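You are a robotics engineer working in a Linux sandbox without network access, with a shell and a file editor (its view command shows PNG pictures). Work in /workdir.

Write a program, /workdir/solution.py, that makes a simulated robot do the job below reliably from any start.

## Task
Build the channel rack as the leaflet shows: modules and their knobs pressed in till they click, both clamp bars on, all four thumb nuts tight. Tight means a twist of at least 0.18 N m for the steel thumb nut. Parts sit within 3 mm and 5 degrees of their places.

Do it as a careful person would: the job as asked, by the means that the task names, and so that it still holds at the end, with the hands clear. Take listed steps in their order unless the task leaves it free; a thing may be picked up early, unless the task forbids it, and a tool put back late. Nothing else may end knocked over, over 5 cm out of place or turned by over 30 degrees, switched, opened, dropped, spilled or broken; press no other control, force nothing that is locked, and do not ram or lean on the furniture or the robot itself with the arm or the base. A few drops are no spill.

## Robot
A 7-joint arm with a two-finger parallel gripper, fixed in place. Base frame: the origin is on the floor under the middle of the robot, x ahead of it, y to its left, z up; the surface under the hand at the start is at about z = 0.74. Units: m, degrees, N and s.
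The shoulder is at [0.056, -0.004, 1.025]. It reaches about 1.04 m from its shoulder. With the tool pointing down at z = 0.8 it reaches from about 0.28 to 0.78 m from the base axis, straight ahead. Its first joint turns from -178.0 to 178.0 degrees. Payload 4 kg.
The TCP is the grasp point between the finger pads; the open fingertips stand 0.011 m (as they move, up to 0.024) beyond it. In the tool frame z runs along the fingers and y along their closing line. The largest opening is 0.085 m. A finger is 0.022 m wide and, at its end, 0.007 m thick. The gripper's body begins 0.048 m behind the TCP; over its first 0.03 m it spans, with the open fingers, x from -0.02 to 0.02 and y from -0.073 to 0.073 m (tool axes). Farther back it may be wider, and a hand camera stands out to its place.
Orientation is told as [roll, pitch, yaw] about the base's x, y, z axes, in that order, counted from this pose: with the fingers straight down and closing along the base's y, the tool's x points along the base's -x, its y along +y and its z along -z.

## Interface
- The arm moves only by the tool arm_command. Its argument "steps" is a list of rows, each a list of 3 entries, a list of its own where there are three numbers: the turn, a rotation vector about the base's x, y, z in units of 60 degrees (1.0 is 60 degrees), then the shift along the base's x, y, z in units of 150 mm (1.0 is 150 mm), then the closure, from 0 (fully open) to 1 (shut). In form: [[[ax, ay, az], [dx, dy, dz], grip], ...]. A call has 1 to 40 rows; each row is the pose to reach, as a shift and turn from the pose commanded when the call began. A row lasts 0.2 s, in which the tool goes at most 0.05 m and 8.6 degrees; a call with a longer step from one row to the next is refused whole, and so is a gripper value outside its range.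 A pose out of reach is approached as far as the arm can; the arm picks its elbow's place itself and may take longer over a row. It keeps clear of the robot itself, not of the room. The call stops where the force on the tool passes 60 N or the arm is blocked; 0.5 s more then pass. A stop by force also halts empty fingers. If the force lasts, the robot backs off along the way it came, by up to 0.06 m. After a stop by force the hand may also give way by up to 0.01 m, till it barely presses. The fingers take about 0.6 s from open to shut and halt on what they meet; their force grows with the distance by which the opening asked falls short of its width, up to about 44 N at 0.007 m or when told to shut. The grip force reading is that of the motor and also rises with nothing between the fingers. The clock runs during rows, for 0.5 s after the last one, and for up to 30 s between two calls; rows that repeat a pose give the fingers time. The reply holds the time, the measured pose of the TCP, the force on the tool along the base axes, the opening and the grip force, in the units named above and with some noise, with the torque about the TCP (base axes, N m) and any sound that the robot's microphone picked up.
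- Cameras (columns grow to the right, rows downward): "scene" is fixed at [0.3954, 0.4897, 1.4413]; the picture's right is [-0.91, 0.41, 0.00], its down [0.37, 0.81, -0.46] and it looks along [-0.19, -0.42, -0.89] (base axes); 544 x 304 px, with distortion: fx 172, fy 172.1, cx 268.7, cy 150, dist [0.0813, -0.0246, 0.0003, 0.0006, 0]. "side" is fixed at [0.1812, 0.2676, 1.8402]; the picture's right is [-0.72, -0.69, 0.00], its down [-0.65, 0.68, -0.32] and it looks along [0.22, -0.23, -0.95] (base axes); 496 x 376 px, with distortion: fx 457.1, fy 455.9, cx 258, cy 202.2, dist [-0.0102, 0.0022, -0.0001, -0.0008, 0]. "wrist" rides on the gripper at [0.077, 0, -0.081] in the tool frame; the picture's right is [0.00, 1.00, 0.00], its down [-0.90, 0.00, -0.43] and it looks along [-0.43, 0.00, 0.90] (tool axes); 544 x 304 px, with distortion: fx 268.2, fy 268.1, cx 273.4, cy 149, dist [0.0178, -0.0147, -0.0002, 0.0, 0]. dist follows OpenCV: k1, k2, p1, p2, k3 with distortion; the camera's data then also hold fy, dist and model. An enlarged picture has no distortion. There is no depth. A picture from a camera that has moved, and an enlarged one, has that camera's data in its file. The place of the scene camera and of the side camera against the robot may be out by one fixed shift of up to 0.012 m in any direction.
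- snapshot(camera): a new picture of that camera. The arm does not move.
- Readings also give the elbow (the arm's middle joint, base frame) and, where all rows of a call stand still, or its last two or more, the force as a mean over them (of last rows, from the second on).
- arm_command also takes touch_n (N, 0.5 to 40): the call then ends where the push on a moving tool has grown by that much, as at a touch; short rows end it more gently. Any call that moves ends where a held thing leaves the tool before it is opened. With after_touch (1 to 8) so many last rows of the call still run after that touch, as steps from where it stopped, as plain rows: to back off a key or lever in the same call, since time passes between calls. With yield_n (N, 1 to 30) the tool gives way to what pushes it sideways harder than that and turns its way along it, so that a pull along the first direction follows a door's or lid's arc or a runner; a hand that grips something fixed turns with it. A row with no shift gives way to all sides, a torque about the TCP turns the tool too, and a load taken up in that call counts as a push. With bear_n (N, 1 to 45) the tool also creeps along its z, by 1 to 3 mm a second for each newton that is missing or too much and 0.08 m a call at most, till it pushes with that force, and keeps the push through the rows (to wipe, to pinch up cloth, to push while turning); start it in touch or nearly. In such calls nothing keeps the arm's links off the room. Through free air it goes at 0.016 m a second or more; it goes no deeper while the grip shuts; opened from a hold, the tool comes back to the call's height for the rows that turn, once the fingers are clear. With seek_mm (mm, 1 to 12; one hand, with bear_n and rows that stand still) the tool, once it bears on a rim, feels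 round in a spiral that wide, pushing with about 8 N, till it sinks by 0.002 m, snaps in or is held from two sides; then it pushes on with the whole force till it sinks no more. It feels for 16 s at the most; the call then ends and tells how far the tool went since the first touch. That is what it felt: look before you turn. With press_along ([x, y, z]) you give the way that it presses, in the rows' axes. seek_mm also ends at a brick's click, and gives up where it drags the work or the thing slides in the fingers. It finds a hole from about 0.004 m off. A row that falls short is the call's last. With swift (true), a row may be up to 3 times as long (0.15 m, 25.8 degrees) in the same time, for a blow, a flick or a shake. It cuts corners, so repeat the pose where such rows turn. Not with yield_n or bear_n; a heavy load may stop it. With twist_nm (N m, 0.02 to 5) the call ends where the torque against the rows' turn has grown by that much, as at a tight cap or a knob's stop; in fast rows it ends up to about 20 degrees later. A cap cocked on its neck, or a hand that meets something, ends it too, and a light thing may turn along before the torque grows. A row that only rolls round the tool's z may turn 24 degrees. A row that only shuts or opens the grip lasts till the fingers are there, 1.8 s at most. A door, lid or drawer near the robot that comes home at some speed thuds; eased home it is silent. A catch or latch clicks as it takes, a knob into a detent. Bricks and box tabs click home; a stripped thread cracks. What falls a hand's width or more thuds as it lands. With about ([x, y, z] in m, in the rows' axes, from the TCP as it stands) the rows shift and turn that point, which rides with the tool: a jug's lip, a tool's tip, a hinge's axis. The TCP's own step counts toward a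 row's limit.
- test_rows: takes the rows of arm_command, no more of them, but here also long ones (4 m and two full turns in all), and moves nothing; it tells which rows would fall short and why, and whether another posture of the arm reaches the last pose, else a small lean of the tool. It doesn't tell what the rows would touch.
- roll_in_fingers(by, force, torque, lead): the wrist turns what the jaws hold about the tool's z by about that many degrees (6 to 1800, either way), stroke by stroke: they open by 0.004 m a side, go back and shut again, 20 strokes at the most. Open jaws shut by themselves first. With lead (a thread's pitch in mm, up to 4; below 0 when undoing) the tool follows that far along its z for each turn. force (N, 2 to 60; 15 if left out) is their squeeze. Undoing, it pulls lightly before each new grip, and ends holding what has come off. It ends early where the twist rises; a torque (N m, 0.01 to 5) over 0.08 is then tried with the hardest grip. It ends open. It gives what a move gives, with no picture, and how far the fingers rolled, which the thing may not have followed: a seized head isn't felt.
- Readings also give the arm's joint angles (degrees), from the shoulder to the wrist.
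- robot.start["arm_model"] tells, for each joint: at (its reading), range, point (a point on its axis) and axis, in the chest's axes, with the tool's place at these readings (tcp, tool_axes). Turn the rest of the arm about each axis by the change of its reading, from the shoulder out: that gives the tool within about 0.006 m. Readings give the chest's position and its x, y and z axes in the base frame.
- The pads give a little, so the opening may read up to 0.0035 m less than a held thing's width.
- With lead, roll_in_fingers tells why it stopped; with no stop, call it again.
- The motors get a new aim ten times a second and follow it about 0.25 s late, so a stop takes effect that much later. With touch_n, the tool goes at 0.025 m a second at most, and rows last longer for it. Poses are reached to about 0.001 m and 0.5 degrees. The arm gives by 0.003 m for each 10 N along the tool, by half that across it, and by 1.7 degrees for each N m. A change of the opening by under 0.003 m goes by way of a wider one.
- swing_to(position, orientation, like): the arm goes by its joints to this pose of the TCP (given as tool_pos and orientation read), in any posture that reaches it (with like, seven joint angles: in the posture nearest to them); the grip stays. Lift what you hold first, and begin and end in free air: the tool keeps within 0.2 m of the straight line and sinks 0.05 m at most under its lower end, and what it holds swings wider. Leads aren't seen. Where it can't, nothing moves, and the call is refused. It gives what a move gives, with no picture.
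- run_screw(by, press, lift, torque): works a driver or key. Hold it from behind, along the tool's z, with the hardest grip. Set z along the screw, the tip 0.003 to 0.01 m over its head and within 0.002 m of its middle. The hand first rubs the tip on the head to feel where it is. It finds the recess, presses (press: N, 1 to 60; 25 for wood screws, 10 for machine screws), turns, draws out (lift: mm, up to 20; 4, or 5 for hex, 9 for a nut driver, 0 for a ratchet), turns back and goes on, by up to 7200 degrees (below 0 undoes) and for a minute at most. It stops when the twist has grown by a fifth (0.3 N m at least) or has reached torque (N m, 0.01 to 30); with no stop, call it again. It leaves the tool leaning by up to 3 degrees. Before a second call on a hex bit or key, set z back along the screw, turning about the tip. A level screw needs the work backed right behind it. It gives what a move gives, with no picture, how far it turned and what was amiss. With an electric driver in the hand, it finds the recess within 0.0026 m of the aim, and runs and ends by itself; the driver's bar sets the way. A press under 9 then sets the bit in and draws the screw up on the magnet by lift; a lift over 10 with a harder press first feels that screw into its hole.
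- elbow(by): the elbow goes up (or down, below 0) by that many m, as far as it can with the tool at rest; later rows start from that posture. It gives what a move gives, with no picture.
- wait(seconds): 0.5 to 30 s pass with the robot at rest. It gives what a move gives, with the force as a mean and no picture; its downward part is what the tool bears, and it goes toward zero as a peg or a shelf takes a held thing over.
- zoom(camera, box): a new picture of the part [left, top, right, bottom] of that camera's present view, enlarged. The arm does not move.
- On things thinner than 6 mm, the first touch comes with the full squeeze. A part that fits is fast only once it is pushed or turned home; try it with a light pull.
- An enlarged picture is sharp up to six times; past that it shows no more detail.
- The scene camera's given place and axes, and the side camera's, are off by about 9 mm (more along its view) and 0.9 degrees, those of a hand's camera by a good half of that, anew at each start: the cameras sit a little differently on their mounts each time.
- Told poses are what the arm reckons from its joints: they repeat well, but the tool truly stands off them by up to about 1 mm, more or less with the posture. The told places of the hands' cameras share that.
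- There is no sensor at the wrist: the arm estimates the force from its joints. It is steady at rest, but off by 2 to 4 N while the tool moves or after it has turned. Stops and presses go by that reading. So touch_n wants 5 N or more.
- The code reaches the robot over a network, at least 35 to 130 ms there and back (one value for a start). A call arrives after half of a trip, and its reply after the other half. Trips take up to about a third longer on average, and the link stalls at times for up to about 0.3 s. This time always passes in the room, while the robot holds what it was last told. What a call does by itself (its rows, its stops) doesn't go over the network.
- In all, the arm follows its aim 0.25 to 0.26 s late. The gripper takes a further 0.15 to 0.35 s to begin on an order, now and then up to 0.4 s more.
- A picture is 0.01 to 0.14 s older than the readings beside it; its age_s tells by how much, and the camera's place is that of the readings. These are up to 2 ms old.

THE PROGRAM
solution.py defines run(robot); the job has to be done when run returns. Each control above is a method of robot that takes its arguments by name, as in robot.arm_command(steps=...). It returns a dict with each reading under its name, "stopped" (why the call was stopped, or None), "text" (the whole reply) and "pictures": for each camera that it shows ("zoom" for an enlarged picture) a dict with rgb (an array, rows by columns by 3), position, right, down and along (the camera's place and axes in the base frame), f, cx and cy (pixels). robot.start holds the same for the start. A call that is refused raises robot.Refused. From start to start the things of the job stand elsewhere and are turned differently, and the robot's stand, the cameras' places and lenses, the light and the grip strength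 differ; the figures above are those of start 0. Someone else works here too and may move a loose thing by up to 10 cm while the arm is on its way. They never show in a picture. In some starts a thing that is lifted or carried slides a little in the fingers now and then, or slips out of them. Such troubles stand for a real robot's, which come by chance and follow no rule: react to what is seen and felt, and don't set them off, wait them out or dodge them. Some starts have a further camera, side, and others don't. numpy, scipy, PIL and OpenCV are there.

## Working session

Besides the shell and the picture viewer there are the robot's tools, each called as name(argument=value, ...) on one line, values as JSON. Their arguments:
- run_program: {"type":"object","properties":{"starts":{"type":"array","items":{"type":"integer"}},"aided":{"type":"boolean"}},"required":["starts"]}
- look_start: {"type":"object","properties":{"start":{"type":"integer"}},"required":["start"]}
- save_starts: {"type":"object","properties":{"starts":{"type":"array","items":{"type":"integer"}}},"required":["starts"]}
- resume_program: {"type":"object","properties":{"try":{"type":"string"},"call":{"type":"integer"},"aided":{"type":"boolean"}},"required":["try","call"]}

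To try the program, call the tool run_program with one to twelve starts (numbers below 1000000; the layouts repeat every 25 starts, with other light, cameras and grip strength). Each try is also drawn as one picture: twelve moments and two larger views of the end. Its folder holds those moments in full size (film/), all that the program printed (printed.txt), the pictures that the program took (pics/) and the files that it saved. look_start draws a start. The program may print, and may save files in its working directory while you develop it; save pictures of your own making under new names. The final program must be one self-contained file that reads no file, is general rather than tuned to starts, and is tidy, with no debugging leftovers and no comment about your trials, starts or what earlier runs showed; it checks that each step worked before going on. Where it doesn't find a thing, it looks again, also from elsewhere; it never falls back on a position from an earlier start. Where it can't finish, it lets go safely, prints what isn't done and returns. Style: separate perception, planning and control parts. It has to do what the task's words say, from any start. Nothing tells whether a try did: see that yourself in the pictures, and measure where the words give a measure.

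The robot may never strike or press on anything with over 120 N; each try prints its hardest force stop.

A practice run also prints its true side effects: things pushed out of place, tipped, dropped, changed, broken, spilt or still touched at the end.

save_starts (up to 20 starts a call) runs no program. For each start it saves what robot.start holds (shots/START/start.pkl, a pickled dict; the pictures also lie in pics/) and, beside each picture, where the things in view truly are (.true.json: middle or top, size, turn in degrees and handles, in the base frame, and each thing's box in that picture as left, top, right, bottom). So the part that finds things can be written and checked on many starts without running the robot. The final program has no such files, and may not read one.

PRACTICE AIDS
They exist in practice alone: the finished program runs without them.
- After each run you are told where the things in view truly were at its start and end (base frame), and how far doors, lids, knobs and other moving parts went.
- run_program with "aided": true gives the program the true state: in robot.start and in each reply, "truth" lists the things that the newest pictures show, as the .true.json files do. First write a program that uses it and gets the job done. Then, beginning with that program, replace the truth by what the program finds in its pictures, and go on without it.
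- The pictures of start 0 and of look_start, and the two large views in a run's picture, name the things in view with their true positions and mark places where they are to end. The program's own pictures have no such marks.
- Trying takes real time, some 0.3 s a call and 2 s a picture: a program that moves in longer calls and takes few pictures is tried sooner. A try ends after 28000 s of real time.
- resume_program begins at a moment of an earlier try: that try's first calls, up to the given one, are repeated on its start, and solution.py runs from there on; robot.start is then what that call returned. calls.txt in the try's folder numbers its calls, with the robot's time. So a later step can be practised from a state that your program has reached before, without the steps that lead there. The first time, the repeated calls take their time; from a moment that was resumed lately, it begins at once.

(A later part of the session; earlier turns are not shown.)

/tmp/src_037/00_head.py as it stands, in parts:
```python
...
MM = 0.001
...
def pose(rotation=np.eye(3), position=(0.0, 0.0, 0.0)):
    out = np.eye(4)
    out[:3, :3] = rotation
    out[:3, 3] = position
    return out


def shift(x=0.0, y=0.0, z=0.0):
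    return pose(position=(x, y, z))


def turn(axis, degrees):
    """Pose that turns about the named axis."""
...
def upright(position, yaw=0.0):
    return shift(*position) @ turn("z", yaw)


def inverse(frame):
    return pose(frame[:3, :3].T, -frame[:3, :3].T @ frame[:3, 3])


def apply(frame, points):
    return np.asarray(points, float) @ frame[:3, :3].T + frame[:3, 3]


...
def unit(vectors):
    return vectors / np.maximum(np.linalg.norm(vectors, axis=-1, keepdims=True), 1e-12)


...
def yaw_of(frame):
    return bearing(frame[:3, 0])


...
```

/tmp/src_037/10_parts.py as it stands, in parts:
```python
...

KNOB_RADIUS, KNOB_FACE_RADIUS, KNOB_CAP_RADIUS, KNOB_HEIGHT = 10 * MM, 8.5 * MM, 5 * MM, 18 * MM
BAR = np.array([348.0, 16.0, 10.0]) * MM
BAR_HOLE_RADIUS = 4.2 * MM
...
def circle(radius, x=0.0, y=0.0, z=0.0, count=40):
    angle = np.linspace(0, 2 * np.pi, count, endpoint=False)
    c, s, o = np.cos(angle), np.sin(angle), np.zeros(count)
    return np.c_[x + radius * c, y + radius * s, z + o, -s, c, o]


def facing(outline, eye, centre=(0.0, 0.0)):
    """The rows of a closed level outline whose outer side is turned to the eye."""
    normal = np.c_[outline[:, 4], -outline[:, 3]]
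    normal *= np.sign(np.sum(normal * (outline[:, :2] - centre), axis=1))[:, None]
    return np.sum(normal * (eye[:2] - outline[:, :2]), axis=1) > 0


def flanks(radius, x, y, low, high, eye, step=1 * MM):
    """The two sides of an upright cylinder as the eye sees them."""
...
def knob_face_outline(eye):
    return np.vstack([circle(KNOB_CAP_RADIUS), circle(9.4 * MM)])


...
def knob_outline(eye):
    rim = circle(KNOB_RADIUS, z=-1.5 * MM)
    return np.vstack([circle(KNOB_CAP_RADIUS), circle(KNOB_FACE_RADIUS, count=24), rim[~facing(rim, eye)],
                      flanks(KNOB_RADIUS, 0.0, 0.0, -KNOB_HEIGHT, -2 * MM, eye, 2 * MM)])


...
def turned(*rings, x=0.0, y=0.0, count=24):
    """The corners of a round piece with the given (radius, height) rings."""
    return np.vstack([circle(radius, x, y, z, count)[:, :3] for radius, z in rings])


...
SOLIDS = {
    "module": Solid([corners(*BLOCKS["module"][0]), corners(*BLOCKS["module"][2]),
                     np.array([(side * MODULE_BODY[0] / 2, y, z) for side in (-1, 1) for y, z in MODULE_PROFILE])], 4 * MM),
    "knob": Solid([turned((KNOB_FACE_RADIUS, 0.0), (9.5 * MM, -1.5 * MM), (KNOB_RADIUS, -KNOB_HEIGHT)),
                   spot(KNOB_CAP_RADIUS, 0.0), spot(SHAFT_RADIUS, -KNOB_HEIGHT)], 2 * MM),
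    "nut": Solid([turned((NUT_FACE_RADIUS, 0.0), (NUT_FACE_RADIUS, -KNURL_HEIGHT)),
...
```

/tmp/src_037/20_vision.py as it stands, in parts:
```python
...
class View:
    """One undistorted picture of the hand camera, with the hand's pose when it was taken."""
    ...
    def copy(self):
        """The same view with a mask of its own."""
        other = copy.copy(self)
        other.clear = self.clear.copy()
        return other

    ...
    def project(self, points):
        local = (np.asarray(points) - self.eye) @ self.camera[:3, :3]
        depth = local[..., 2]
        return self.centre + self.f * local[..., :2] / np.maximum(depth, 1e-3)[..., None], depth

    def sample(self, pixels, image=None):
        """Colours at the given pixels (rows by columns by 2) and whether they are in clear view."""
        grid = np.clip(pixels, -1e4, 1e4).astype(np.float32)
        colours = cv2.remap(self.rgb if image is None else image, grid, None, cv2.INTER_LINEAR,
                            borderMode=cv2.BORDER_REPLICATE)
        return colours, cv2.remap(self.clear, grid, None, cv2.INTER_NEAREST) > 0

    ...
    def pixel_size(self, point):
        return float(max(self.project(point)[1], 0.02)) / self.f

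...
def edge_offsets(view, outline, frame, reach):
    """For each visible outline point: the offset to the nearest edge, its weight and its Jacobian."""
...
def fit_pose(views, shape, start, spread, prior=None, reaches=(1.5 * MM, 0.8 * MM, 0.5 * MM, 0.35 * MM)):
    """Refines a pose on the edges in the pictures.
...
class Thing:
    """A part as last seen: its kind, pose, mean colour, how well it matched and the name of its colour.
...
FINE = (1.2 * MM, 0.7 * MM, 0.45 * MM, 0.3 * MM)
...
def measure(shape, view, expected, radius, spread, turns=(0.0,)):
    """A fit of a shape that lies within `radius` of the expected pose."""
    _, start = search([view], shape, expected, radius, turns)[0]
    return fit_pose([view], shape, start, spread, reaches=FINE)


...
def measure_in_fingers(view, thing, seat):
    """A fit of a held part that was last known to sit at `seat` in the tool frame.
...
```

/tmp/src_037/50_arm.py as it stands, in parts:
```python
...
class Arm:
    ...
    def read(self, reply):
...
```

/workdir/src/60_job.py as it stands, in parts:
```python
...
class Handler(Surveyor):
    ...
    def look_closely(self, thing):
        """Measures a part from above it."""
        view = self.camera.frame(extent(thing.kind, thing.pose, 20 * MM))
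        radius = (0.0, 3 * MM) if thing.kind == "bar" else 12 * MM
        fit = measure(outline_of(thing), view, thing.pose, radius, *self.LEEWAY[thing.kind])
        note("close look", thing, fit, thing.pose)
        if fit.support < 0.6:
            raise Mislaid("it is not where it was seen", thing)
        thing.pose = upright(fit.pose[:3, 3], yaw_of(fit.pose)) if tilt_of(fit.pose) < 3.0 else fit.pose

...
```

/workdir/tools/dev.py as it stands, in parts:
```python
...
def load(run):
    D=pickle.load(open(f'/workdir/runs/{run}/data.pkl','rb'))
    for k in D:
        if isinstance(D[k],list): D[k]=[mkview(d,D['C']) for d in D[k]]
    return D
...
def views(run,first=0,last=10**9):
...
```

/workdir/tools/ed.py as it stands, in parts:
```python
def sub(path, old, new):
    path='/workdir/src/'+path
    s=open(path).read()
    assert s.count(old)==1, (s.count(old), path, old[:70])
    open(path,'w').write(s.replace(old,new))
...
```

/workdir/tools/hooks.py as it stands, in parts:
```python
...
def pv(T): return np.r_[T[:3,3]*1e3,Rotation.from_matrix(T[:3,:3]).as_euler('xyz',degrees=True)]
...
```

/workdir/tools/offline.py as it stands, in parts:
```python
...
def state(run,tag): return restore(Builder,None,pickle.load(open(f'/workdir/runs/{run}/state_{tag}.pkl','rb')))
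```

View /workdir/view/a.png

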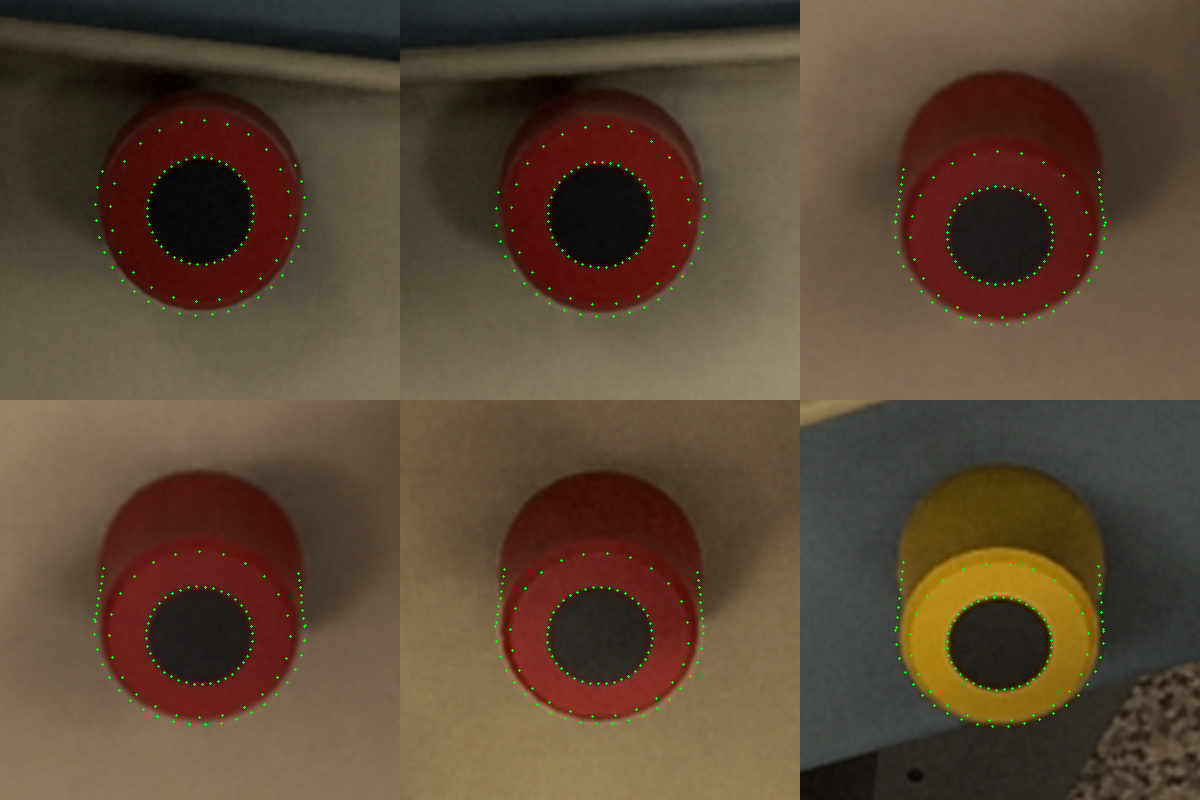

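```bash
cd /workdir && cat > /tmp/k2.py <<'E'
exec(open('/workdir/tools/bench.py').read())
def fits(run):
    out=[]
    with open(f'/workdir/runs/{run}/fits.pkl','rb') as f:
        while True:
            try: out.append(pickle.load(f))
            except EOFError: return out
D=[]
for d in sorted(glob.glob('/workdir/runs/03[27]_start*')):
    run=os.path.basename(d); F=[f for f in fits(run) if f[2]=='knob' and f[1] in('close look','in hand','seated')]
    if not F: continue
    V={v.call:v for v in views(run,F[0][0],F[-1][0])}
    for f in F:
        v=V[f[0]]; v.rgb=v.rgb.astype(np.uint8); D.append((run,f[0],f[1],f[3],f[4],dict(v.__dict__)))
pickle.dump(D,open('/tmp/knobs.pkl','wb')); print(len(D))
E
python3 /tmp/k2.py; cat > /tmp/k3.py <<'E'
exec(open('/workdir/tools/bench.py').read())
D=pickle.load(open('/tmp/knobs.pkl','rb'))
def V(d):
    v=View.__new__(View); v.__dict__.update(d); v.rgb=v.rgb.astype(np.float32); return v
def off(v,o,T,centre=(0,0)):
    o1,w,J,size=edge_offsets(v,o,T,0.8*MM)
    return o1,w,J,size
for tag in ('close look','in hand','seated'):
  R={}
  for run,call,t,T,E,d in D:
    if t!=tag: continue
    v=V(d); T=fit_pose([v],lambda e:circle(KNOB_CAP_RADIUS),T,(1,1,.01,.01,.01,.01),reaches=FINE).pose; eye=apply(inverse(T),v.eye)
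    def radial(name,o):
        if not len(o): return
        a,w,J,s=edge_offsets(v,o,T,0.7*MM)
        if len(a)<5: return
        # sign by outward motion
        a2,_,_,_=a,0,0,0
        pts=apply(T,o[:,:3]); px=v.project(pts)[0]; al=unit(v.project(pts+1e-4*o[:,3:]@T[:3,:3].T)[0]-px); n=np.c_[-al[:,1],al[:,0]]
        out=np.c_[unit(o[:,:2]),np.zeros(len(o))]; g=np.sum((v.project(apply(T,o[:,:3]+1e-4*out))[0]-px)*n,axis=1)/1e-4
        vis=v.sample(px[:,None]+np.arange(-3.,4)[None,:,None]*n[:,None])[1].all(axis=1)
        if vis.sum()!=len(a): return
        r=a/g[vis]
        if (w>0).any(): R.setdefault(name,[]).append((np.median(r[w>0])*1e3,np.mean(w>0),np.mean(w),len(a)))
    radial('cap5',circle(5*MM)); radial('face8.5',circle(8.5*MM))
    c=circle(9.5*MM,z=-1.0*MM); radial('far rim 9.5@-1',c[~facing(c,eye)]); radial('near rim 9.5@-1',c[facing(c,eye)])
    c=circle(10*MM,z=-18*MM); radial('base 10',c[facing(c,eye)])
    radial('flank hi 9.7',flanks(9.7*MM,0,0,-8*MM,-2*MM,eye,1*MM)); radial('flank lo 9.9',flanks(9.9*MM,0,0,-17*MM,-11*MM,eye,1*MM))
  print(tag)
  for k,a in R.items(): a=np.array(a); print('  ',k,len(a),'dr',np.percentile(a[:,0],[10,50,90]),'found',np.percentile(a[:,1],[10,50]),'w',np.median(a[:,2]).round(2),'n',np.median(a[:,3]))
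E
python3 /tmp/k3.py
```

```text
443
close look
   cap5 156 dr [-0.06 -0.02  0.03] found [1. 1.] w 0.76 n 40.0
   face8.5 156 dr [-0.    0.08  0.44] found [1. 1.] w 0.68 n 40.0
   far rim 9.5@-1 156 dr [-0.14 -0.08 -0.01] found [1. 1.] w 0.76 n 22.0
   near rim 9.5@-1 155 dr [0.   0.05 0.14] found [1. 1.] w 0.6 n 18.0
   base 10 155 dr [0.37 0.42 0.47] found [1. 1.] w 0.66 n 18.0
   flank hi 9.7 135 dr [-0.22 -0.16 -0.03] found [1. 1.] w 0.72 n 12.0
   flank lo 9.9 135 dr [0.23 0.51 0.59] found [1. 1.] w 0.59 n 12.0
in hand
   cap5 149 dr [0.02 0.06 0.14] found [0.72 1.  ] w 0.45 n 40.0
   face8.5 149 dr [-0.03  0.04  0.13] found [0.92 0.96] w 0.65 n 26.0
   far rim 9.5@-1 149 dr [-0.36 -0.27  0.  ] found [1. 1.] w 0.8 n 12.0
   near rim 9.5@-1 149 dr [-0.03  0.08  0.2 ] found [0.91 1.  ] w 0.49 n 11.0
   base 10 148 dr [0.41 0.58 0.9 ] found [0.62 1.  ] w 0.51 n 13.0
seated
   cap5 138 dr [-0.01  0.02  0.04] found [1. 1.] w 0.68 n 40.0
   face8.5 138 dr [0.   0.04 0.3 ] found [0.85 0.97] w 0.47 n 40.0
   far rim 9.5@-1 138 dr [-0.11 -0.05 -0.02] found [0.75 1.  ] w 0.5 n 22.0
   near rim 9.5@-1 137 dr [0.02 0.05 0.08] found [0.95 1.  ] w 0.52 n 18.0
   base 10 137 dr [0.44 0.48 0.52] found [0.95 1.  ] w 0.55 n 18.0
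   flank hi 9.7 126 dr [-0.2  -0.13 -0.04] found [0.83 1.  ] w 0.44 n 12.0
   flank lo 9.9 125 dr [-0.31  0.43  0.53] found [0.83 1.  ] w 0.43 n 12.0
```

```bash
cd /workdir && cat > /tmp/k4.py <<'E'
exec(open('/workdir/tools/bench.py').read())
D=pickle.load(open('/tmp/knobs.pkl','rb'))
def V(d):
    v=View.__new__(View); v.__dict__.update(d); v.rgb=v.rgb.astype(np.float32); return v
old=knob_outline
def new(eye):
    foot = circle(10.45*MM, z=-KNOB_HEIGHT, count=32)
    return np.vstack([circle(KNOB_CAP_RADIUS), circle(KNOB_FACE_RADIUS, count=16), circle(9.45*MM, z=-1.0 * MM, count=32), foot[facing(foot, eye)]])
for tag in ('close look','in hand','seated'):
  out={}
  for name,shape in (('old',old),('new',new)):
    knob_outline=shape; R=[]; N=[]
    for i,(run,call,t,T,E,d) in enumerate(D):
        if t!=tag: continue
        v=V(d)
        if tag=='in hand': f=measure_in_fingers(v,Thing('knob',E,0,0),inverse(v.tool)@E)
        else:
            f=measure(shape,v,E,12*MM if tag=='close look' else 3*MM,(5,5,.3,.01,.01,.01) if tag=='close look' else (2,2,.3,.1,.1,.5))
        fr=v.tool if tag=='in hand' else upright((0,0,0),yaw_of(v.tool))
        R.append(np.r_[f.support,fr[:3,:3].T@(f.pose[:3,3]-E[:3,3])*1e3])
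        if tag=='close look' and i%3==0: N.append(measure(shape,v,upright((0,0,0),0)@shift(*apply(turn('z',yaw_of(v.tool)),(0,.027,0)))@E,3*MM,(5,5,.3,.01,.01,.01)).support)
    R=np.array(R); out[name]=R
    print(tag,name,'sup',np.percentile(R[:,0],[0,3,10,50]),'d mean',np.median(R[:,1:],axis=0),'iqr',np.ptp(np.percentile(R[:,1:],[16,84],axis=0),axis=0)/2, 'neg',np.percentile(N,[50,90,100]) if N else '')
  d=out['new']-out['old']; print('   diff',np.median(d[:,1:],axis=0),np.abs(d[:,1:]).max(axis=0))
E
python3 /tmp/k4.py
```

```text
close look old sup [0.49 0.51 0.64 0.73] d mean [-0.09 -0.38 -0.03] iqr [0.34 0.35 0.01] neg [0.06 0.16 0.27]
close look new sup [0.78 0.82 0.9  0.95] d mean [-0.1  -0.39 -0.  ] iqr [0.33 0.34 0.02] neg [0.05 0.12 0.25]
   diff [-0.01 -0.    0.02] [0.09 0.11 0.09]
in hand old sup [0.51 0.6  0.78 0.94] d mean [-0.1   0.27  0.02] iqr [0.36 0.38 0.04] neg 
in hand new sup [0.56 0.61 0.75 0.94] d mean [-0.07  0.27 -0.01] iqr [0.28 0.38 0.06] neg 
   diff [ 0.03 -0.   -0.03] [2.95 0.23 3.61]
seated old sup [0.59 0.66 0.72 0.79] d mean [ 0.63 -0.05 -0.01] iqr [0.23 0.17 0.01] neg 
seated new sup [0.74 0.83 0.86 0.93] d mean [ 0.64 -0.04  0.02] iqr [0.24 0.17 0.01] neg 
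   diff [0.01 0.   0.02] [0.07 0.04 0.05]
```

```bash
cd /workdir && cat > /tmp/k5.py <<'E'
s=open('/tmp/k4.py').read(); exec(s[:s.index('for tag in')])
ims=[]
for i,(run,call,t,T,E,d) in enumerate(D):
    if t!='in hand': continue
    v=V(d); F=[]
    for shape in (old,new):
        knob_outline=shape; F.append(measure_in_fingers(v,Thing('knob',E,0,0),inverse(v.tool)@E))
    dd=np.linalg.norm(F[0].pose[:3,3]-F[1].pose[:3,3]); 
    if dd>.5*MM or F[1].support<.64 or np.linalg.norm(F[1].pose[:3,3]-E[:3,3])>2*MM:
        print(len(ims),run,call,[(round(f.support,2),pv(inverse(v.tool)@f.pose)[:3]-pv(inverse(v.tool)@E)[:3]) for f in F])
        p=apply(E,SOLIDS['knob'].middle); c=v.project(p)[0]; r=int(.02/v.pixel_size(p)); k=300/(2*r)
        M=np.array([[k,0,150-k*c[0]],[0,k,150-k*c[1]]]); im=cv2.warpAffine(v.rgb*1.5,M,(300,300),flags=cv2.INTER_CUBIC)[:,:,::-1].clip(0,255).astype(np.uint8).copy()
        for f,sh,col in zip(F,(old,new),((0,0,255),(0,255,0))):
            o=sh(apply(inverse(f.pose),v.eye))
            for u,w in v.project(apply(f.pose,o[:,:3]))[0]@M[:,:2].T+M[:,2]: cv2.circle(im,(int(round(u)),int(round(w))),1,col,-1)
        ims.append(im)
while len(ims)%4: ims.append(np.zeros_like(ims[0]))
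cv2.imwrite('view/a.png',np.vstack([np.hstack(ims[i:i+4]) for i in range(0,min(len(ims),12),4)]))
E
python3 /tmp/k5.py
```

```text
0 032_start114 260 [(0.97, array([-2.63, -0.  ,  3.14])), (0.99, array([-0.14,  0.22, -0.04]))]
1 032_start114 289 [(1.0, array([ 0.79,  0.03, -0.59])), (1.0, array([ 0.22, -0.03,  0.12]))]
2 032_start118 272 [(0.87, array([-0.74, -0.33,  1.16])), (0.88, array([ 0.18, -0.28,  0.03]))]
3 032_start119 225 [(0.91, array([-1.43,  1.34, -0.26])), (0.95, array([ 0.64,  1.32, -2.64]))]
4 032_start121 261 [(0.6, array([-0.12,  1.2 ,  0.01])), (0.56, array([-0.21,  1.22,  0.04]))]
5 032_start121 264 [(0.61, array([-0.14,  1.12,  0.01])), (0.61, array([-0.2 ,  1.17,  0.04]))]
6 032_start124 190 [(0.6, array([-2.62,  0.9 ,  0.29])), (0.91, array([ 0.31,  0.88, -2.95]))]
7 032_start124 193 [(0.58, array([-2.65,  0.91,  0.29])), (0.91, array([ 0.17,  0.88, -2.94]))]
8 032_start124 196 [(0.55, array([-2.66,  0.84,  0.28])), (0.86, array([ 0.29,  0.84, -2.95]))]
9 032_start124 279 [(0.6, array([0.03, 0.37, 0.01])), (0.57, array([-0.06,  0.29,  0.04]))]
10 032_start124 282 [(0.54, array([-0.01,  0.31,  0.01])), (0.6, array([-0.08,  0.31,  0.03]))]
11 032_start124 285 [(0.51, array([0.03, 0.33, 0.02])), (0.6, array([-0.11,  0.28,  0.06]))]
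12 037_start125 346 [(0.98, array([-2.6 ,  0.61, -0.18])), (0.88, array([-2.6 ,  0.59, -0.23]))]
13 037_start126 234 [(0.99, array([-2.78, -0.14,  3.87])), (0.97, array([ 0.13, -0.09,  0.26]))]
14 037_start126 241 [(0.97, array([0.01, 0.04, 0.09])), (0.99, array([ 0.91,  0.03, -0.97]))]
15 037_start127 478 [(0.91, array([-2.68, -0.04,  3.23])), (0.96, array([-0.09,  0.11,  0.02]))]
16 037_start129 353 [(0.73, array([ 0.29, -0.04,  0.04])), (0.62, array([ 0.23, -0.1 ,  0.03]))]
17 037_start130 304 [(0.93, array([ 1.67,  0.18, -1.92])), (0.9, array([-0.13,  0.27, -0.  ]))]
```

View /workdir/view/a.png

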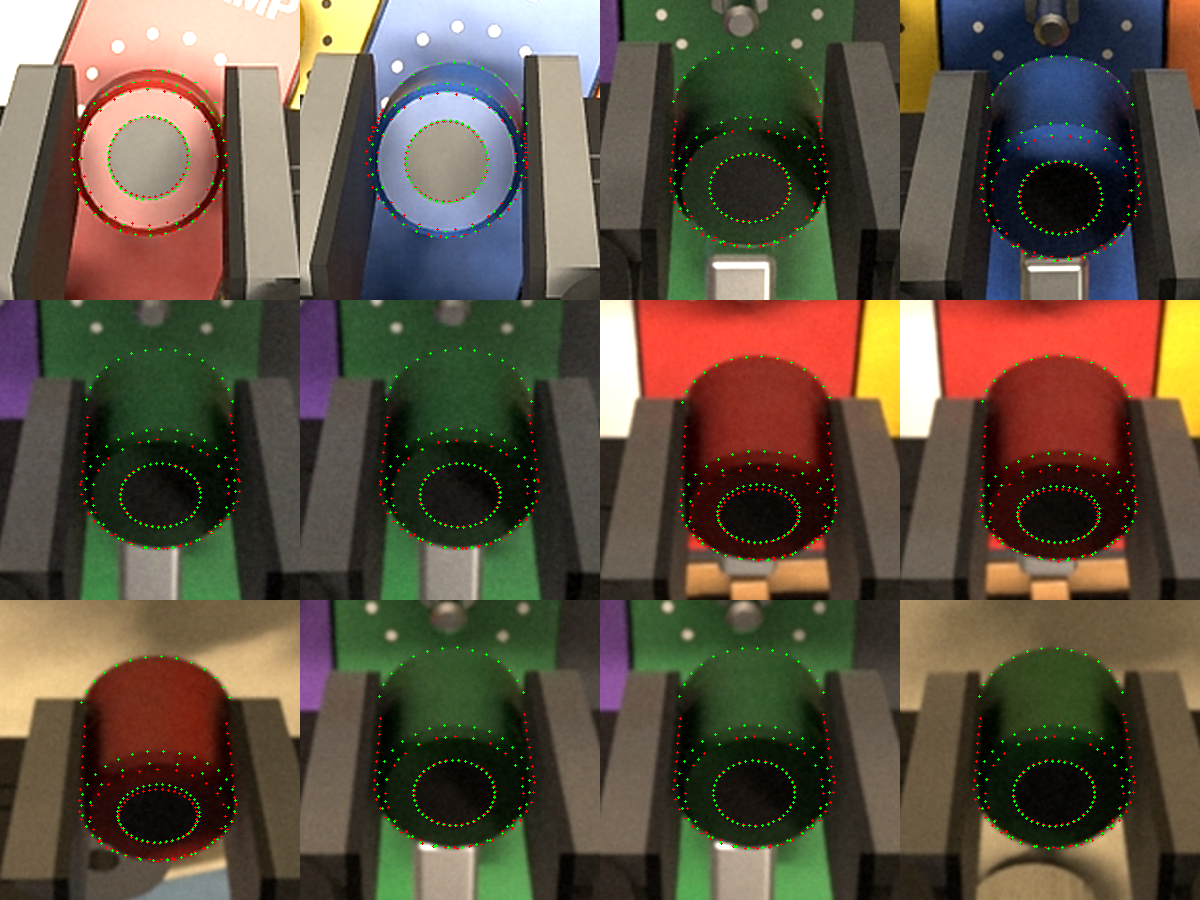

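```bash
cd /workdir && python3 - <<'E'
exec(open('/workdir/tools/ed.py').read())
sub('10_parts.py','''KNOB_RADIUS, KNOB_FACE_RADIUS, KNOB_CAP_RADIUS, KNOB_HEIGHT = 10 * MM, 8.5 * MM, 5 * MM, 18 * MM
''','''KNOB_RADIUS, KNOB_HEIGHT = 10 * MM, 18 * MM
KNOB_CAP_RADIUS, KNOB_FACE_RADIUS, KNOB_RIM_RADIUS, KNOB_FOOT_RADIUS = 5 * MM, 8.5 * MM, 9.45 * MM, 10.45 * MM
''')
sub('10_parts.py','circle(9.4 * MM)])','circle(KNOB_RIM_RADIUS)])')
sub('10_parts.py','''    rim = circle(KNOB_RADIUS, z=-1.5 * MM)
    return np.vstack([circle(KNOB_CAP_RADIUS), circle(KNOB_FACE_RADIUS, count=24), rim[~facing(rim, eye)],
                      flanks(KNOB_RADIUS, 0.0, 0.0, -KNOB_HEIGHT, -2 * MM, eye, 2 * MM)])
''','''    foot = circle(KNOB_FOOT_RADIUS, z=-KNOB_HEIGHT, count=32)
    return np.vstack([circle(KNOB_CAP_RADIUS), circle(KNOB_FACE_RADIUS, count=16),
                      circle(KNOB_RIM_RADIUS, z=-1 * MM, count=32), foot[facing(foot, eye)]])
''')
sub('10_parts.py','''turned((KNOB_FACE_RADIUS, 0.0), (9.5 * MM, -1.5 * MM), (KNOB_RADIUS, -KNOB_HEIGHT))''','''turned((KNOB_FACE_RADIUS, 0.0), (KNOB_RIM_RADIUS, -1 * MM), (KNOB_FOOT_RADIUS, -KNOB_HEIGHT))''')
E
awk '/^\[369 /,0' runs/037_start129/log.txt | grep -vE 'guesses|found bar|ODD' | sed -e 's/  */ /g' | cut -c1-230 | head -90; cat src/25_fallen.py
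```

```text
[369 720s] arm_command 15 {} pos [ 388.5 -319.9 888.3] F [0.4, 0.2, -1.2] M [-0.16, -0.07, -0.05] w 0.0 | stopped in row 9: the held thing left the tool; the commanded pose is now t | 
[369 720s] TROUBLE back bar the arm stopped on its way
[369 720s] LOST bar [ 390.6 -321.05 871.61 5.2 0.3 -134.9 ] [ -3.3 -79.24 68.97 5.2 0.3 0.2 ] snap
[392 783s] examined bar 4 - sup 0.75 seen 2.4 [ 380. -318. 759. 69. 2. -135.] 69
[395 800s] bar look bar d [ 0.45 0.36 0.84 -0. -0.01 0.01] sup 0.91 seen 0.95
[395 800s] bar rack None d [-0.15 0.15 0.68 -0.1 0.07 0.04] sup 0.95 seen 0.38
[397 806s] close look bar d [-0. -0.56 0.1 -0. 0. 0.22] sup 0.90 seen 0.59
[400 811s] gripped bar [ 0.12 0. 16.09 -180. 0. 0. ] 16.1 0.0
[403 817s] in hand bar d [ 0.03 0.1 -0.06 -0. 0.77 -0.1 ] sup 0.97 seen 0.14
[404 817s] rack None d [ 0.5 -0.29 0.38 0.02 0.09 0.04] sup 0.77 seen 0.25
[407 823s] in hand bar d [ 0.02 -0.09 0.01 0. 0.4 -0.03] sup 0.88 seen 0.12
[407 823s] lowered -0.0 [-0.1 0.8 -1.3]
[410 826s] seated bar d [-1.79 0.71 0.04 0. 0.02 0.13] sup 0.93 seen 0.58
[410 826s] saved backbar
[410 826s] pull [array([152., -95., -7., 180., -50., 90.]), array([185., -95., -7., 180., -50., 90.])]
[411 862s] UNWIND [-57.9 33. 31.3 142.3 52.5 -55.6 -22.4]
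[417 883s] TROUBLE front bar there was no way to grasp it as it lay
[441 940s] examined bar 4 - sup 0.83 seen 2.4 [ 389. -309. 759. 69. -1. -135.] 69
[444 976s] TROUBLE front bar the fingers met something
[467 1033s] examined bar 4 - sup 0.76 seen 2.9 [ 380. -319. 757. 67. 1. -135.] 67
[467 1033s] pull [array([152., -98., -10., 180., -50., 90.]), array([185., -98., -10., 180., -50., 90.])]
[468 1069s] UNWIND [-60. 33.4 28.9 143. 50.9 -56. -20. ]
[473 1088s] pressing [1.3 1. 0. ] [-6.36 -0.2 4.75 0.14 0. -0.04]
[474 1093s] pulled [-3.1 6.8 7.8]
[475 1096s] TROUBLE front bar there was no way to grasp it as it lay
[498 1153s] examined bar 4 - sup 0.82 seen 2.1 [ 381. -341. 757. -90. 1. -135.] 90
[503 1198s] TROUBLE front bar the fingers met something
[525 1257s] examined bar 4 - sup 0.83 seen 2.4 [ 381. -341. 755. -90. 1. -135.] 90
[528 1294s] TROUBLE front bar the fingers met something
[552 1353s] examined bar 4 - sup 0.82 seen 2.7 [ 381. -340. 758. -90. 1. -135.] 90
[557 1398s] TROUBLE front bar the fingers met something
[580 1456s] examined bar 4 - sup 0.80 seen 2.8 [ 379. -342. 753. -90. 1. -135.] 90
[584 1496s] gripped bar [-159.97 -5. 77.06 90. 19.23 0. ] 9.9 20.000000000000085
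[585 1498s] resting place None
[591 1508s] set down bar [ 378.16 -341.2 752.36 -90.09 0.47 -134.77]
[615 1570s] examined bar 4 - sup 0.79 seen 2.4 [ 415. -307. 754. -64. -2. -135.] 64
[615 1570s] pull None
[615 1570s] TROUBLE front bar there was no way to grasp it as it lay
[641 1648s] examined bar 4 - sup 0.75 seen 2.8 [ 373. -334. 761. 90. 2. -135.] 90
[646 1693s] TROUBLE front bar the fingers met something
[670 1759s] examined bar 4 - sup 0.74 seen 2.5 [ 375. -346. 759. -90. 1. -135.] 90
[675 1806s] gripped bar [167.29 5. 47.16 90. 9.11 180. ] 9.9 10.00000000000005
[676 1808s] resting place [ 333.26 -261.51 770.28 -45. 0.63 -135.11]
[676 1808s] UNWIND [-82.5 46.4 -15.5 88.1 3. 51.4 114.6]
[679 1824s] arm_command 40 {} pos [ 206.1 -469.5 1099.7] F [-0.8, 0.6, 0.7] M [-0.29, -0.12, -0.12] w 0.0 | stopped in row 20: the held thing left the tool; the commanded pose is now | 
[679 1824s] TROUBLE front bar the arm stopped on its way
[679 1824s] LOST bar [ 361.98 -539.8 1062.78 -73.31 -6.33 159.09] [171.38 55.51 260.13 -73.31 -6.33 -65.81] 
[724 1933s] examined bar 4 - sup 0.81 seen 3.8 [ 148. -549. 762. 0. -0. -138.] 0
[729 1974s] gripped bar [ 0.97 -0. 14.63 180. 0.01 -0. ] 16.1 0.0
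[730 1975s] resting place [ 333.26 -261.51 765.84 0. 0. -135.11]
[736 1992s] set down bar [ 334.81 -261.19 765.56 0.1 0.19 -135. ]
[757 2040s] examined bar 3 - sup 0.91 seen 2.7 [ 335. -262. 765. 0. 0. -135.] 0
[760 2055s] bar look bar d [ 0.13 0.22 0.13 -0. -0. -0.09] sup 0.91 seen 0.95
[760 2055s] bar rack None d [-0.1 -0.16 0.67 -0.15 0.09 0.06] sup 0.78 seen 0.50
[762 2064s] close look bar d [-0. -0.6 0.12 0. 0. 0.15] sup 0.81 seen 0.62
[765 2069s] gripped bar [ 21.14 0. 16.35 -180. 0. 0. ] 16.1 0.0
[768 2074s] in hand bar d [ 0.01 -0.07 -0.07 0. 0.19 0.07] sup 0.97 seen 0.13
[769 2074s] rack None d [-0.09 -0.35 0.25 -0. 0.1 -0.06] sup 0.76 seen 0.24
[772 2080s] in hand bar d [ 0.01 0.1 -0.05 0. 0.19 -0.1 ] sup 1.00 seen 0.12
[772 2080s] lowered 0.1 [ 1.7 -0.7 -0.4]
[775 2083s] seated bar d [-2.63 0.32 0.05 -0. 0.03 0.13] sup 0.90 seen 0.62
[775 2083s] TROUBLE front bar it has not stayed in its place
[775 2083s] saved fail


# ---- Finding a part that lies any way up ---------------------------------------------


def contrasted(rgb):
    """A picture in which dark edges and changes of tint count as much as bright edges."""
    light = np.log(np.maximum(rgb, 0.0) + 20.0)
    grey = light.mean(axis=2, keepdims=True)
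    return 50.0 * (grey + 2.5 * cv2.GaussianBlur(light - grey, (0, 0), 0.8))


def foreground(rgb, window):
    """How much each pixel stands out from the surfaces round it, other than by a shadow (0 to 1)."""
    shrink = min(1.0, 15.0 / window)
    small = cv2.resize(rgb, None, fx=shrink, fy=shrink, interpolation=cv2.INTER_AREA).astype(np.uint8)
    grounds = np.pad(cv2.medianBlur(small, 15), ((6, 6), (6, 6), (0, 0)), mode="edge")
    light, least = cv2.GaussianBlur(rgb, (0, 0), 1.0), np.ones(rgb.shape[:2], np.float32)
    for row, column in itertools.product((0, 6, 12), repeat=2):
        ground = grounds[row:row + small.shape[0], column:column + small.shape[1]]
        change = np.log((light + 12.0) / (cv2.resize(ground, rgb.shape[1::-1], interpolation=cv2.INTER_NEAREST) + 12.0))
        grey = change.mean(axis=2)
        tint = np.linalg.norm(change - grey[..., None], axis=2)
        least = np.minimum(least, np.max([tint / 0.1 - 0.4, grey / 0.25 - 0.4, -grey / 0.3 - 1.0], axis=0))
    return np.maximum(least, 0.0)


def doubled(vectors):
    """The cosines and sines of twice the angles of plane vectors."""
    x, y = np.moveaxis(vectors, -1, 0)
    return np.array([x * x - y * y, 2 * x * y]) / (x * x + y * y + 1e-18)


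def all_round(merits, directions):
    """The mean merit of each outline, less the share that one direction alone supplies, as a straight edge would."""
    mean = merits.mean(axis=1)
    return mean - np.hypot(*((merits - mean[:, None]) * directions).mean(axis=2))


class Relief:
    """The height of what is known to stand on the table, for each spot of it."""

    CELL, HALF = 2 * MM, 600

    def __init__(self, table, points):
        self.table = table
        self.heights = np.full((2 * self.HALF + 1,) * 2, table, np.float32)
        np.maximum.at(self.heights, self.cells(points), points[:, 2])
        self.heights = cv2.morphologyEx(self.heights, cv2.MORPH_CLOSE, np.ones((9, 9), np.uint8))
        self.floor = cv2.erode(np.minimum(self.heights, table + TRAY_FLOOR), np.ones((5, 5), np.uint8))

    def cells(self, points):
        cells = np.clip(points[..., :2] / self.CELL + (self.HALF + 0.5), 0, 2 * self.HALF).astype(int)
        return cells[..., 0], cells[..., 1]

    def depth(self, points):
        """How far the points lie under the surface."""
        return self.heights[self.cells(points)] - points[..., 2]

    def sunk(self, solid, rotations, middles):
        """How surely a solid at each pose reaches into the table or into what stands on it (0 to 1)."""
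        inner = self.depth(middles[:, None] + solid.core @ rotations.transpose(0, 2, 1)).max(axis=1)
        spokes = solid.vertices - solid.middle
        lowest = middles + np.einsum("nij,nj->ni", rotations, spokes[np.argmin(rotations[:, 2] @ spokes.T, axis=1)])
        under = self.floor[self.cells(lowest)] - lowest[:, 2] - 0.04 * np.median(solid.size)
        return np.clip(np.maximum(inner / (6 * MM), under / (4 * MM)), 0.0, 1.0)

    def hides(self, points, eye):
        rays = (eye - points) / np.maximum(eye[2] - points[:, 2:], 0.1)
        return np.any([self.depth(points + rise * MM * rays) > 0.0 for rise in (15, 30, 45, 60)], axis=0)

    def scatter(self, middle, radius, count, chance):
        """Random spots on the surface round a point, the denser the nearer."""
        angles, spans = chance.uniform(0.0, 2 * np.pi, count), radius * chance.random(count) ** 0.6
        spots = np.c_[middle[0] + spans * np.cos(angles), middle[1] + spans * np.sin(angles)]
        return np.c_[spots, self.heights[self.cells(spots)]]


class EdgeMap:
    """A view's edges and foreground, blurred, for scoring many poses of a solid at once."""

    def __init__(self, view, solid, relief, blur, body_share):
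        self.view, self.solid, self.relief, self.body_share = view, solid, relief, body_share
        pixel = view.pixel_size(ground_point(view, relief.table, np.array(view.clear.shape[::-1]) / 2))
        cell = max(pixel, blur / 3, 0.4 * MM)
        scale = pixel / cell
        self.f, self.centre = np.float32(view.f * scale), ((view.centre + 0.5) * scale - 0.5).astype(np.float32)
        rgb = cv2.resize(view.rgb, None, fx=scale, fy=scale, interpolation=cv2.INTER_AREA)
        clear = cv2.resize(view.clear, None, fx=scale, fy=scale, interpolation=cv2.INTER_NEAREST)
        edges = cv2.GaussianBlur(edge_field(contrasted(rgb), clear), (0, 0), blur / cell) * np.hypot(1.0, 0.9 * blur / cell)
        edges /= np.maximum(np.linalg.norm(edges, axis=2, keepdims=True), 1.0)
        self.edges = np.dstack([edges, clear]).astype(np.float32)
        body = foreground(rgb, 3.5 * np.median(solid.size) / cell) * clear
        self.body = cv2.GaussianBlur(body.astype(np.float32), (0, 0), 0.6 * blur / cell)

    def shows(self, middles):
        pixels = self.view.project(middles)[0]
        inside = np.all((pixels > 0) & (pixels < self.view.clear.shape[::-1]), axis=1)
        return inside & ~self.relief.hides(middles, self.view.eye)

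    def tally(self, rotations, middles):
        """For each pose: how well the picture bears it out, and how much the picture counts."""
        eye, camera = self.view.eye, self.view.camera[:3, :3]
        sketches = self.solid.sketched(np.einsum("nji,nj->ni", rotations, eye - middles))
        to_camera = (rotations.transpose(0, 2, 1) @ camera).astype(np.float32)
        points, along, inside, outside = np.moveaxis(sketches @ to_camera[:, None], 1, 0)
        centres = ((middles - eye) @ camera).astype(np.float32)[:, None]

        def rays(spokes):
            spots = centres + spokes
            return spots[..., :2] / np.maximum(spots[..., 2:], 0.02)

        def sample(image, where):
            return cv2.remap(image, where * self.f + self.centre, None, cv2.INTER_LINEAR)

        outline, inside, outside = rays(points), rays(inside), rays(outside)
        met, directions = sample(self.edges, outline), doubled(along[..., :2] - outline * along[..., 2:])
        edges = all_round(-met[..., 0] * directions[0] - met[..., 1] * directions[1], directions)
        body = all_round(sample(self.body, inside) - sample(self.body, outside), doubled(inside - outside))
        return np.stack([edges + self.body_share * (body - edges), 0.6 + 0.4 * met[..., 2].mean(axis=1)])


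def score_poses(maps, rotations, middles):
    """How well all views bear each pose out, less a penalty for lying inside what else is there."""
    solid, relief = maps[0].solid, maps[0].relief
    tallies, sunk = np.zeros((2, len(middles))), np.zeros(len(middles))
    for part in np.array_split(np.arange(len(middles)), len(middles) // 4000 + 1):
        sunk[part] = relief.sunk(solid, rotations[part], middles[part])
        for edges in maps:
            shown = part[edges.shows(middles[part])]
            if len(shown):
                tallies[:, shown] += edges.tally(rotations[shown], middles[shown])
    return tallies[0] / (tallies[1] + 0.6) - 0.3 * sunk


def tumble(solid, spots, chance):
    """Random poses, as rotations and middles, in which the solid lies on or a little over the given spots."""
    count, hull = len(spots), ConvexHull(solid.vertices)
    a, b, c = np.moveaxis(solid.vertices[hull.simplices], 1, 0)
    areas = np.linalg.norm(np.cross(b - a, c - a), axis=1)
    wobble = chance.choice([0.03, 0.12, 1.0], (count, 1), p=[0.45, 0.4, 0.15]) * chance.normal(size=(count, 3))
    down = unit(hull.equations[chance.choice(len(areas), count, p=areas / areas.sum()), :3] + wobble)
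    ahead = unit(np.cross(down, chance.normal(size=(count, 3))))
    lift = chance.exponential(chance.choice([0.01, 0.05, 0.2], count, p=[0.5, 0.35, 0.15]) * min(solid.size.max(), 0.13))
    height = functools.reduce(np.maximum, (down @ vertex for vertex in solid.vertices - solid.middle)) + lift
    return np.stack([ahead, np.cross(ahead, down), -down], axis=1), spots + height[:, None] * UP


def fittest(scores, rotations, middles, count, spacing):
    """The best poses, with no more than one for each cell of places and attitudes."""
    order = np.argsort(-scores)[:40 * count]
    cells = np.round(np.c_[middles[order] / spacing, rotations[order, :, 2] * 1.5]).astype(int)
    order = order[np.sort(np.unique(cells, axis=0, return_index=True)[1])[:count]]
    return scores[order], rotations[order], middles[order]


def find_tumbled(views, solid, relief, middle, radius, guesses=(), body_share=0.5):
    """Poses round a point that explain the views best, bred from random ones, as (score, pose), best first."""
    chance, brood = np.random.default_rng(0), 12
    blur = np.clip(np.median(solid.size) / 14, 2 * MM, 5 * MM)
    levers = np.sqrt(np.sum(solid.size ** 2) - solid.size ** 2) / 2.5
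    rotations, middles = tumble(solid, relief.scatter(middle, radius, int(8e5 * radius), chance), chance)
    for guess in guesses:
        rotations, middles = np.r_[rotations, [guess[:3, :3]]], np.r_[middles, [apply(guess, solid.middle)]]
    for share, count in ((1.0, 800), (0.6, 250), (0.35, 100), (0.2, 50)):
        maps = [EdgeMap(view, solid, relief, share * blur, body_share) for view in views]
        scores, rotations, middles = fittest(score_poses(maps, rotations, middles), rotations, middles, count, 3 * blur)
        for stride in share * blur * np.array([2.0, 1.5, 1.0, 1.0, 0.7, 0.5]):
            size = (len(scores), brood, 6)
            steps = stride * chance.normal(size=size) * (chance.random(size) < 0.5)
            steps[:, ::2, :3] *= np.maximum(solid.size / np.median(solid.size), 1.0) ** 0.7
            turns = Rotation.from_rotvec((steps[..., 3:] / levers).reshape(-1, 3)).as_matrix()
            tried = (np.repeat(rotations, brood, axis=0) @ turns,
                     (middles[:, None] + steps[..., :3] @ rotations.transpose(0, 2, 1)).reshape(-1, 3))
            gains = score_poses(maps, *tried).reshape(-1, brood)
            better = gains.max(axis=1) > scores
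            chosen = (brood * np.arange(len(scores)) + gains.argmax(axis=1))[better]
            scores[better], rotations[better], middles[better] = gains.ravel()[chosen], tried[0][chosen], tried[1][chosen]
    return sorted(((float(score), pose(rotation, middle - rotation @ solid.middle))
                   for score, rotation, middle in zip(scores, rotations, middles)), key=lambda found: -found[0])


def boss_is_up(views, face):
    """Whether the hole in a nut's level face lies a boss's height above the rim of that face."""
    spread = (0.3, 0.3, 0.3, 0.01, 0.01, 0.01)
    rim = fit_pose(views, lambda eye: circle(NUT_FACE_RADIUS), face, (1, 1, 1, 1, 1, 0.01), reaches=FINE).pose
    flush, high = (fit_pose(views, lambda eye: circle(NUT_HOLE_RADIUS), raised(rim, height), spread, reaches=FINE[1:]).support
                   for height in (0.0, NUT_HEIGHT - KNURL_HEIGHT))
    note("boss", flush * 100, high * 100)
    return high > flush, rim


def squared_up(bar):
    """The pose of a bar with the upper face for its top. Its roll hardly shows, so a slight one is dropped."""
    roll, middle = bearing((bar[2, 2], bar[2, 1])), shift(*SOLIDS["bar"].middle)
    slight = wrap(4 * roll) / 4
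    return bar @ middle @ turn("x", 180.0 * (abs(roll) > 90.0) - (slight if abs(slight) < 20.0 else 0.0)) @ inverse(middle)


def measure_tumbled(kind, views, relief, guess):
    """The fit of a part that lies any way up near the guess. Since shadows can pass for a body, edges alone are tried too."""
    def refined(frame):
        clear = [view for view in views if not relief.hides(apply(frame, solid.middle)[None], view.eye)[0]]
        return fit_pose(clear or views, solid, frame, (2, 2, 2, 4, 4, 4), reaches=(1.2 * MM, 0.8 * MM, 0.6 * MM))

    solid = SOLIDS[kind]
    middle, radius = apply(guess, solid.middle), 15 * MM + 0.2 * solid.size.max()
    fits = [refined(frame) for share in (0.5, 0.0)
            for _, frame in find_tumbled(views, solid, relief, middle, radius, [guess], share)[:8]]
    fit = max(fits, key=lambda fit: fit.support * fit.seen / (fit.seen + 1.0))
    if kind == "bar":
        return replace(fit, pose=squared_up(fit.pose))
    if kind == "nut" and abs(fit.pose[2, 2]) > 0.95:
        over = shift(z=-KNURL_HEIGHT) @ turn("x", 180.0)
        flipped, face = boss_is_up(views, fit.pose if fit.pose[2, 2] > 0.0 else fit.pose @ over)
        return refined(face @ over if flipped else face)
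    return fit
```

```bash
cd /workdir && cat > /tmp/v1.py <<'E'
exec(open('/workdir/tools/bench.py').read())
run='037_start129'; ims=[]
for a,b in ((383,392),(489,498),(571,580),(606,615)):
    V=views(run,a,b)[:4]
    row=[cv2.resize(v.rgb[:,:,::-1].clip(0,255).astype(np.uint8),(480,268),interpolation=cv2.INTER_AREA) for v in V]
    ims.append(np.hstack(row[:3]))
cv2.imwrite('view/a.png',np.vstack(ims))
w=state(run,'fail'); sc=w.scene; print(pv(inverse(sc.rack)@sc.rest))
for p in ([380,-318,759],[389,-309,759],[381,-341,757],[415,-307,754],[373,-334,761]): print(apply(inverse(sc.rack),np.array(p)/1e3)*1e3)
E
python3 /tmp/v1.py
```

```text
[  -4.72 -136.89  -63.      0.      0.     -0.  ]
[  2.05 -88.89 -43.64]
[-10.68 -88.91 -43.64]
[ 17.57 -71.89 -45.64]
[-30.51 -71.97 -48.64]
[ 18.3  -82.49 -41.64]
```

View /workdir/view/a.png

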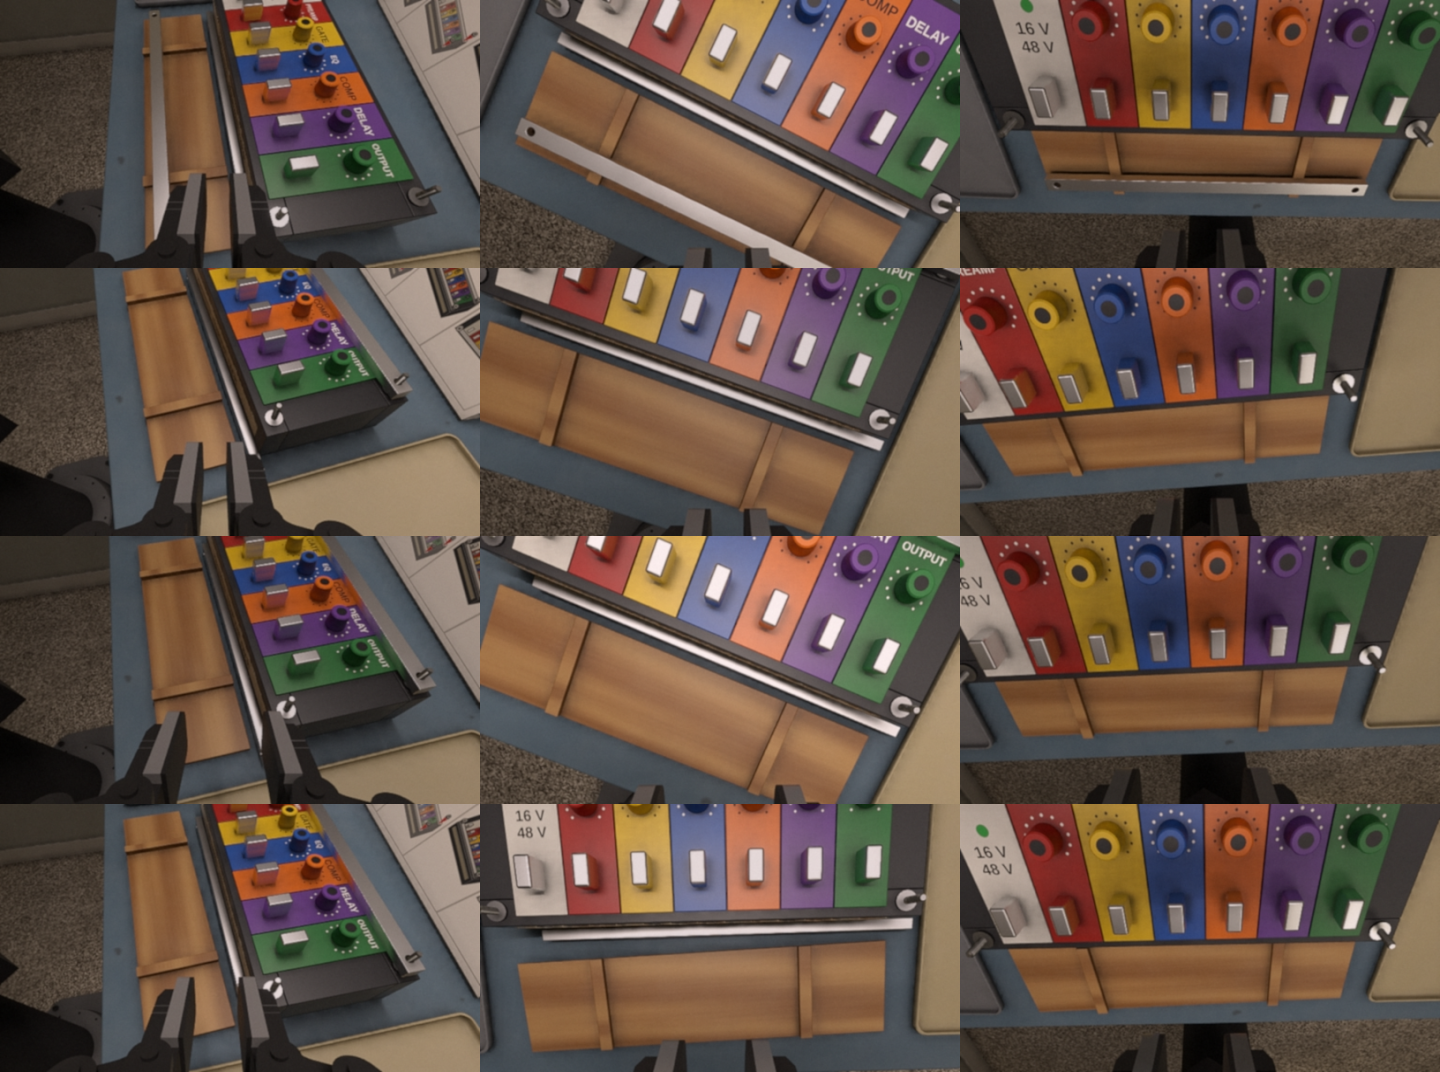

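```bash
cd /workdir && grep -E "^ *(415|416|443|444|472|473|502|503|527|528|556|557|583|584|645|646|674|675)\b" runs/037_start129/calls.txt | cut -c1-330; ls runs/037_start129/ runs/037_start129/film | head -60
```

```text
415 878.6 s arm_command
416 879.9 s arm_command
443 975.2 s arm_command
444 976.4 s arm_command
472 1084.7 s arm_command
473 1087.5 s arm_command
502 1197.0 s arm_command
503 1198.2 s arm_command
527 1293.2 s arm_command
528 1294.4 s arm_command
556 1397.0 s arm_command
557 1398.1 s arm_command
583 1494.8 s arm_command
584 1496.2 s arm_command
645 1691.6 s arm_command
646 1692.7 s arm_command
674 1804.8 s arm_command
675 1806.4 s arm_command
runs/037_start129/:
calls.txt
film
film.png
fits.pkl
log.txt
pics
printed.txt
solution.py
state_backbar.pkl
state_blueknob.pkl
state_bluemodule.pkl
state_fail.pkl
state_greenknob.pkl
state_greenmodule.pkl
state_orangeknob.pkl
state_orangemodule.pkl
state_purpleknob.pkl
state_purplemodule.pkl
state_redknob.pkl
state_redmodule.pkl
state_survey.pkl
state_whitemodule.pkl
state_yellowknob.pkl
state_yellowmodule.pkl
views.pkl

runs/037_start129/film:
00_0s.png
01_42s.png
02_113s.png
03_164s.png
04_266s.png
05_391s.png
06_637s.png
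07_921s.png
08_1142s.png
09_1391s.png
10_1798s.png
11_2091s.png
```

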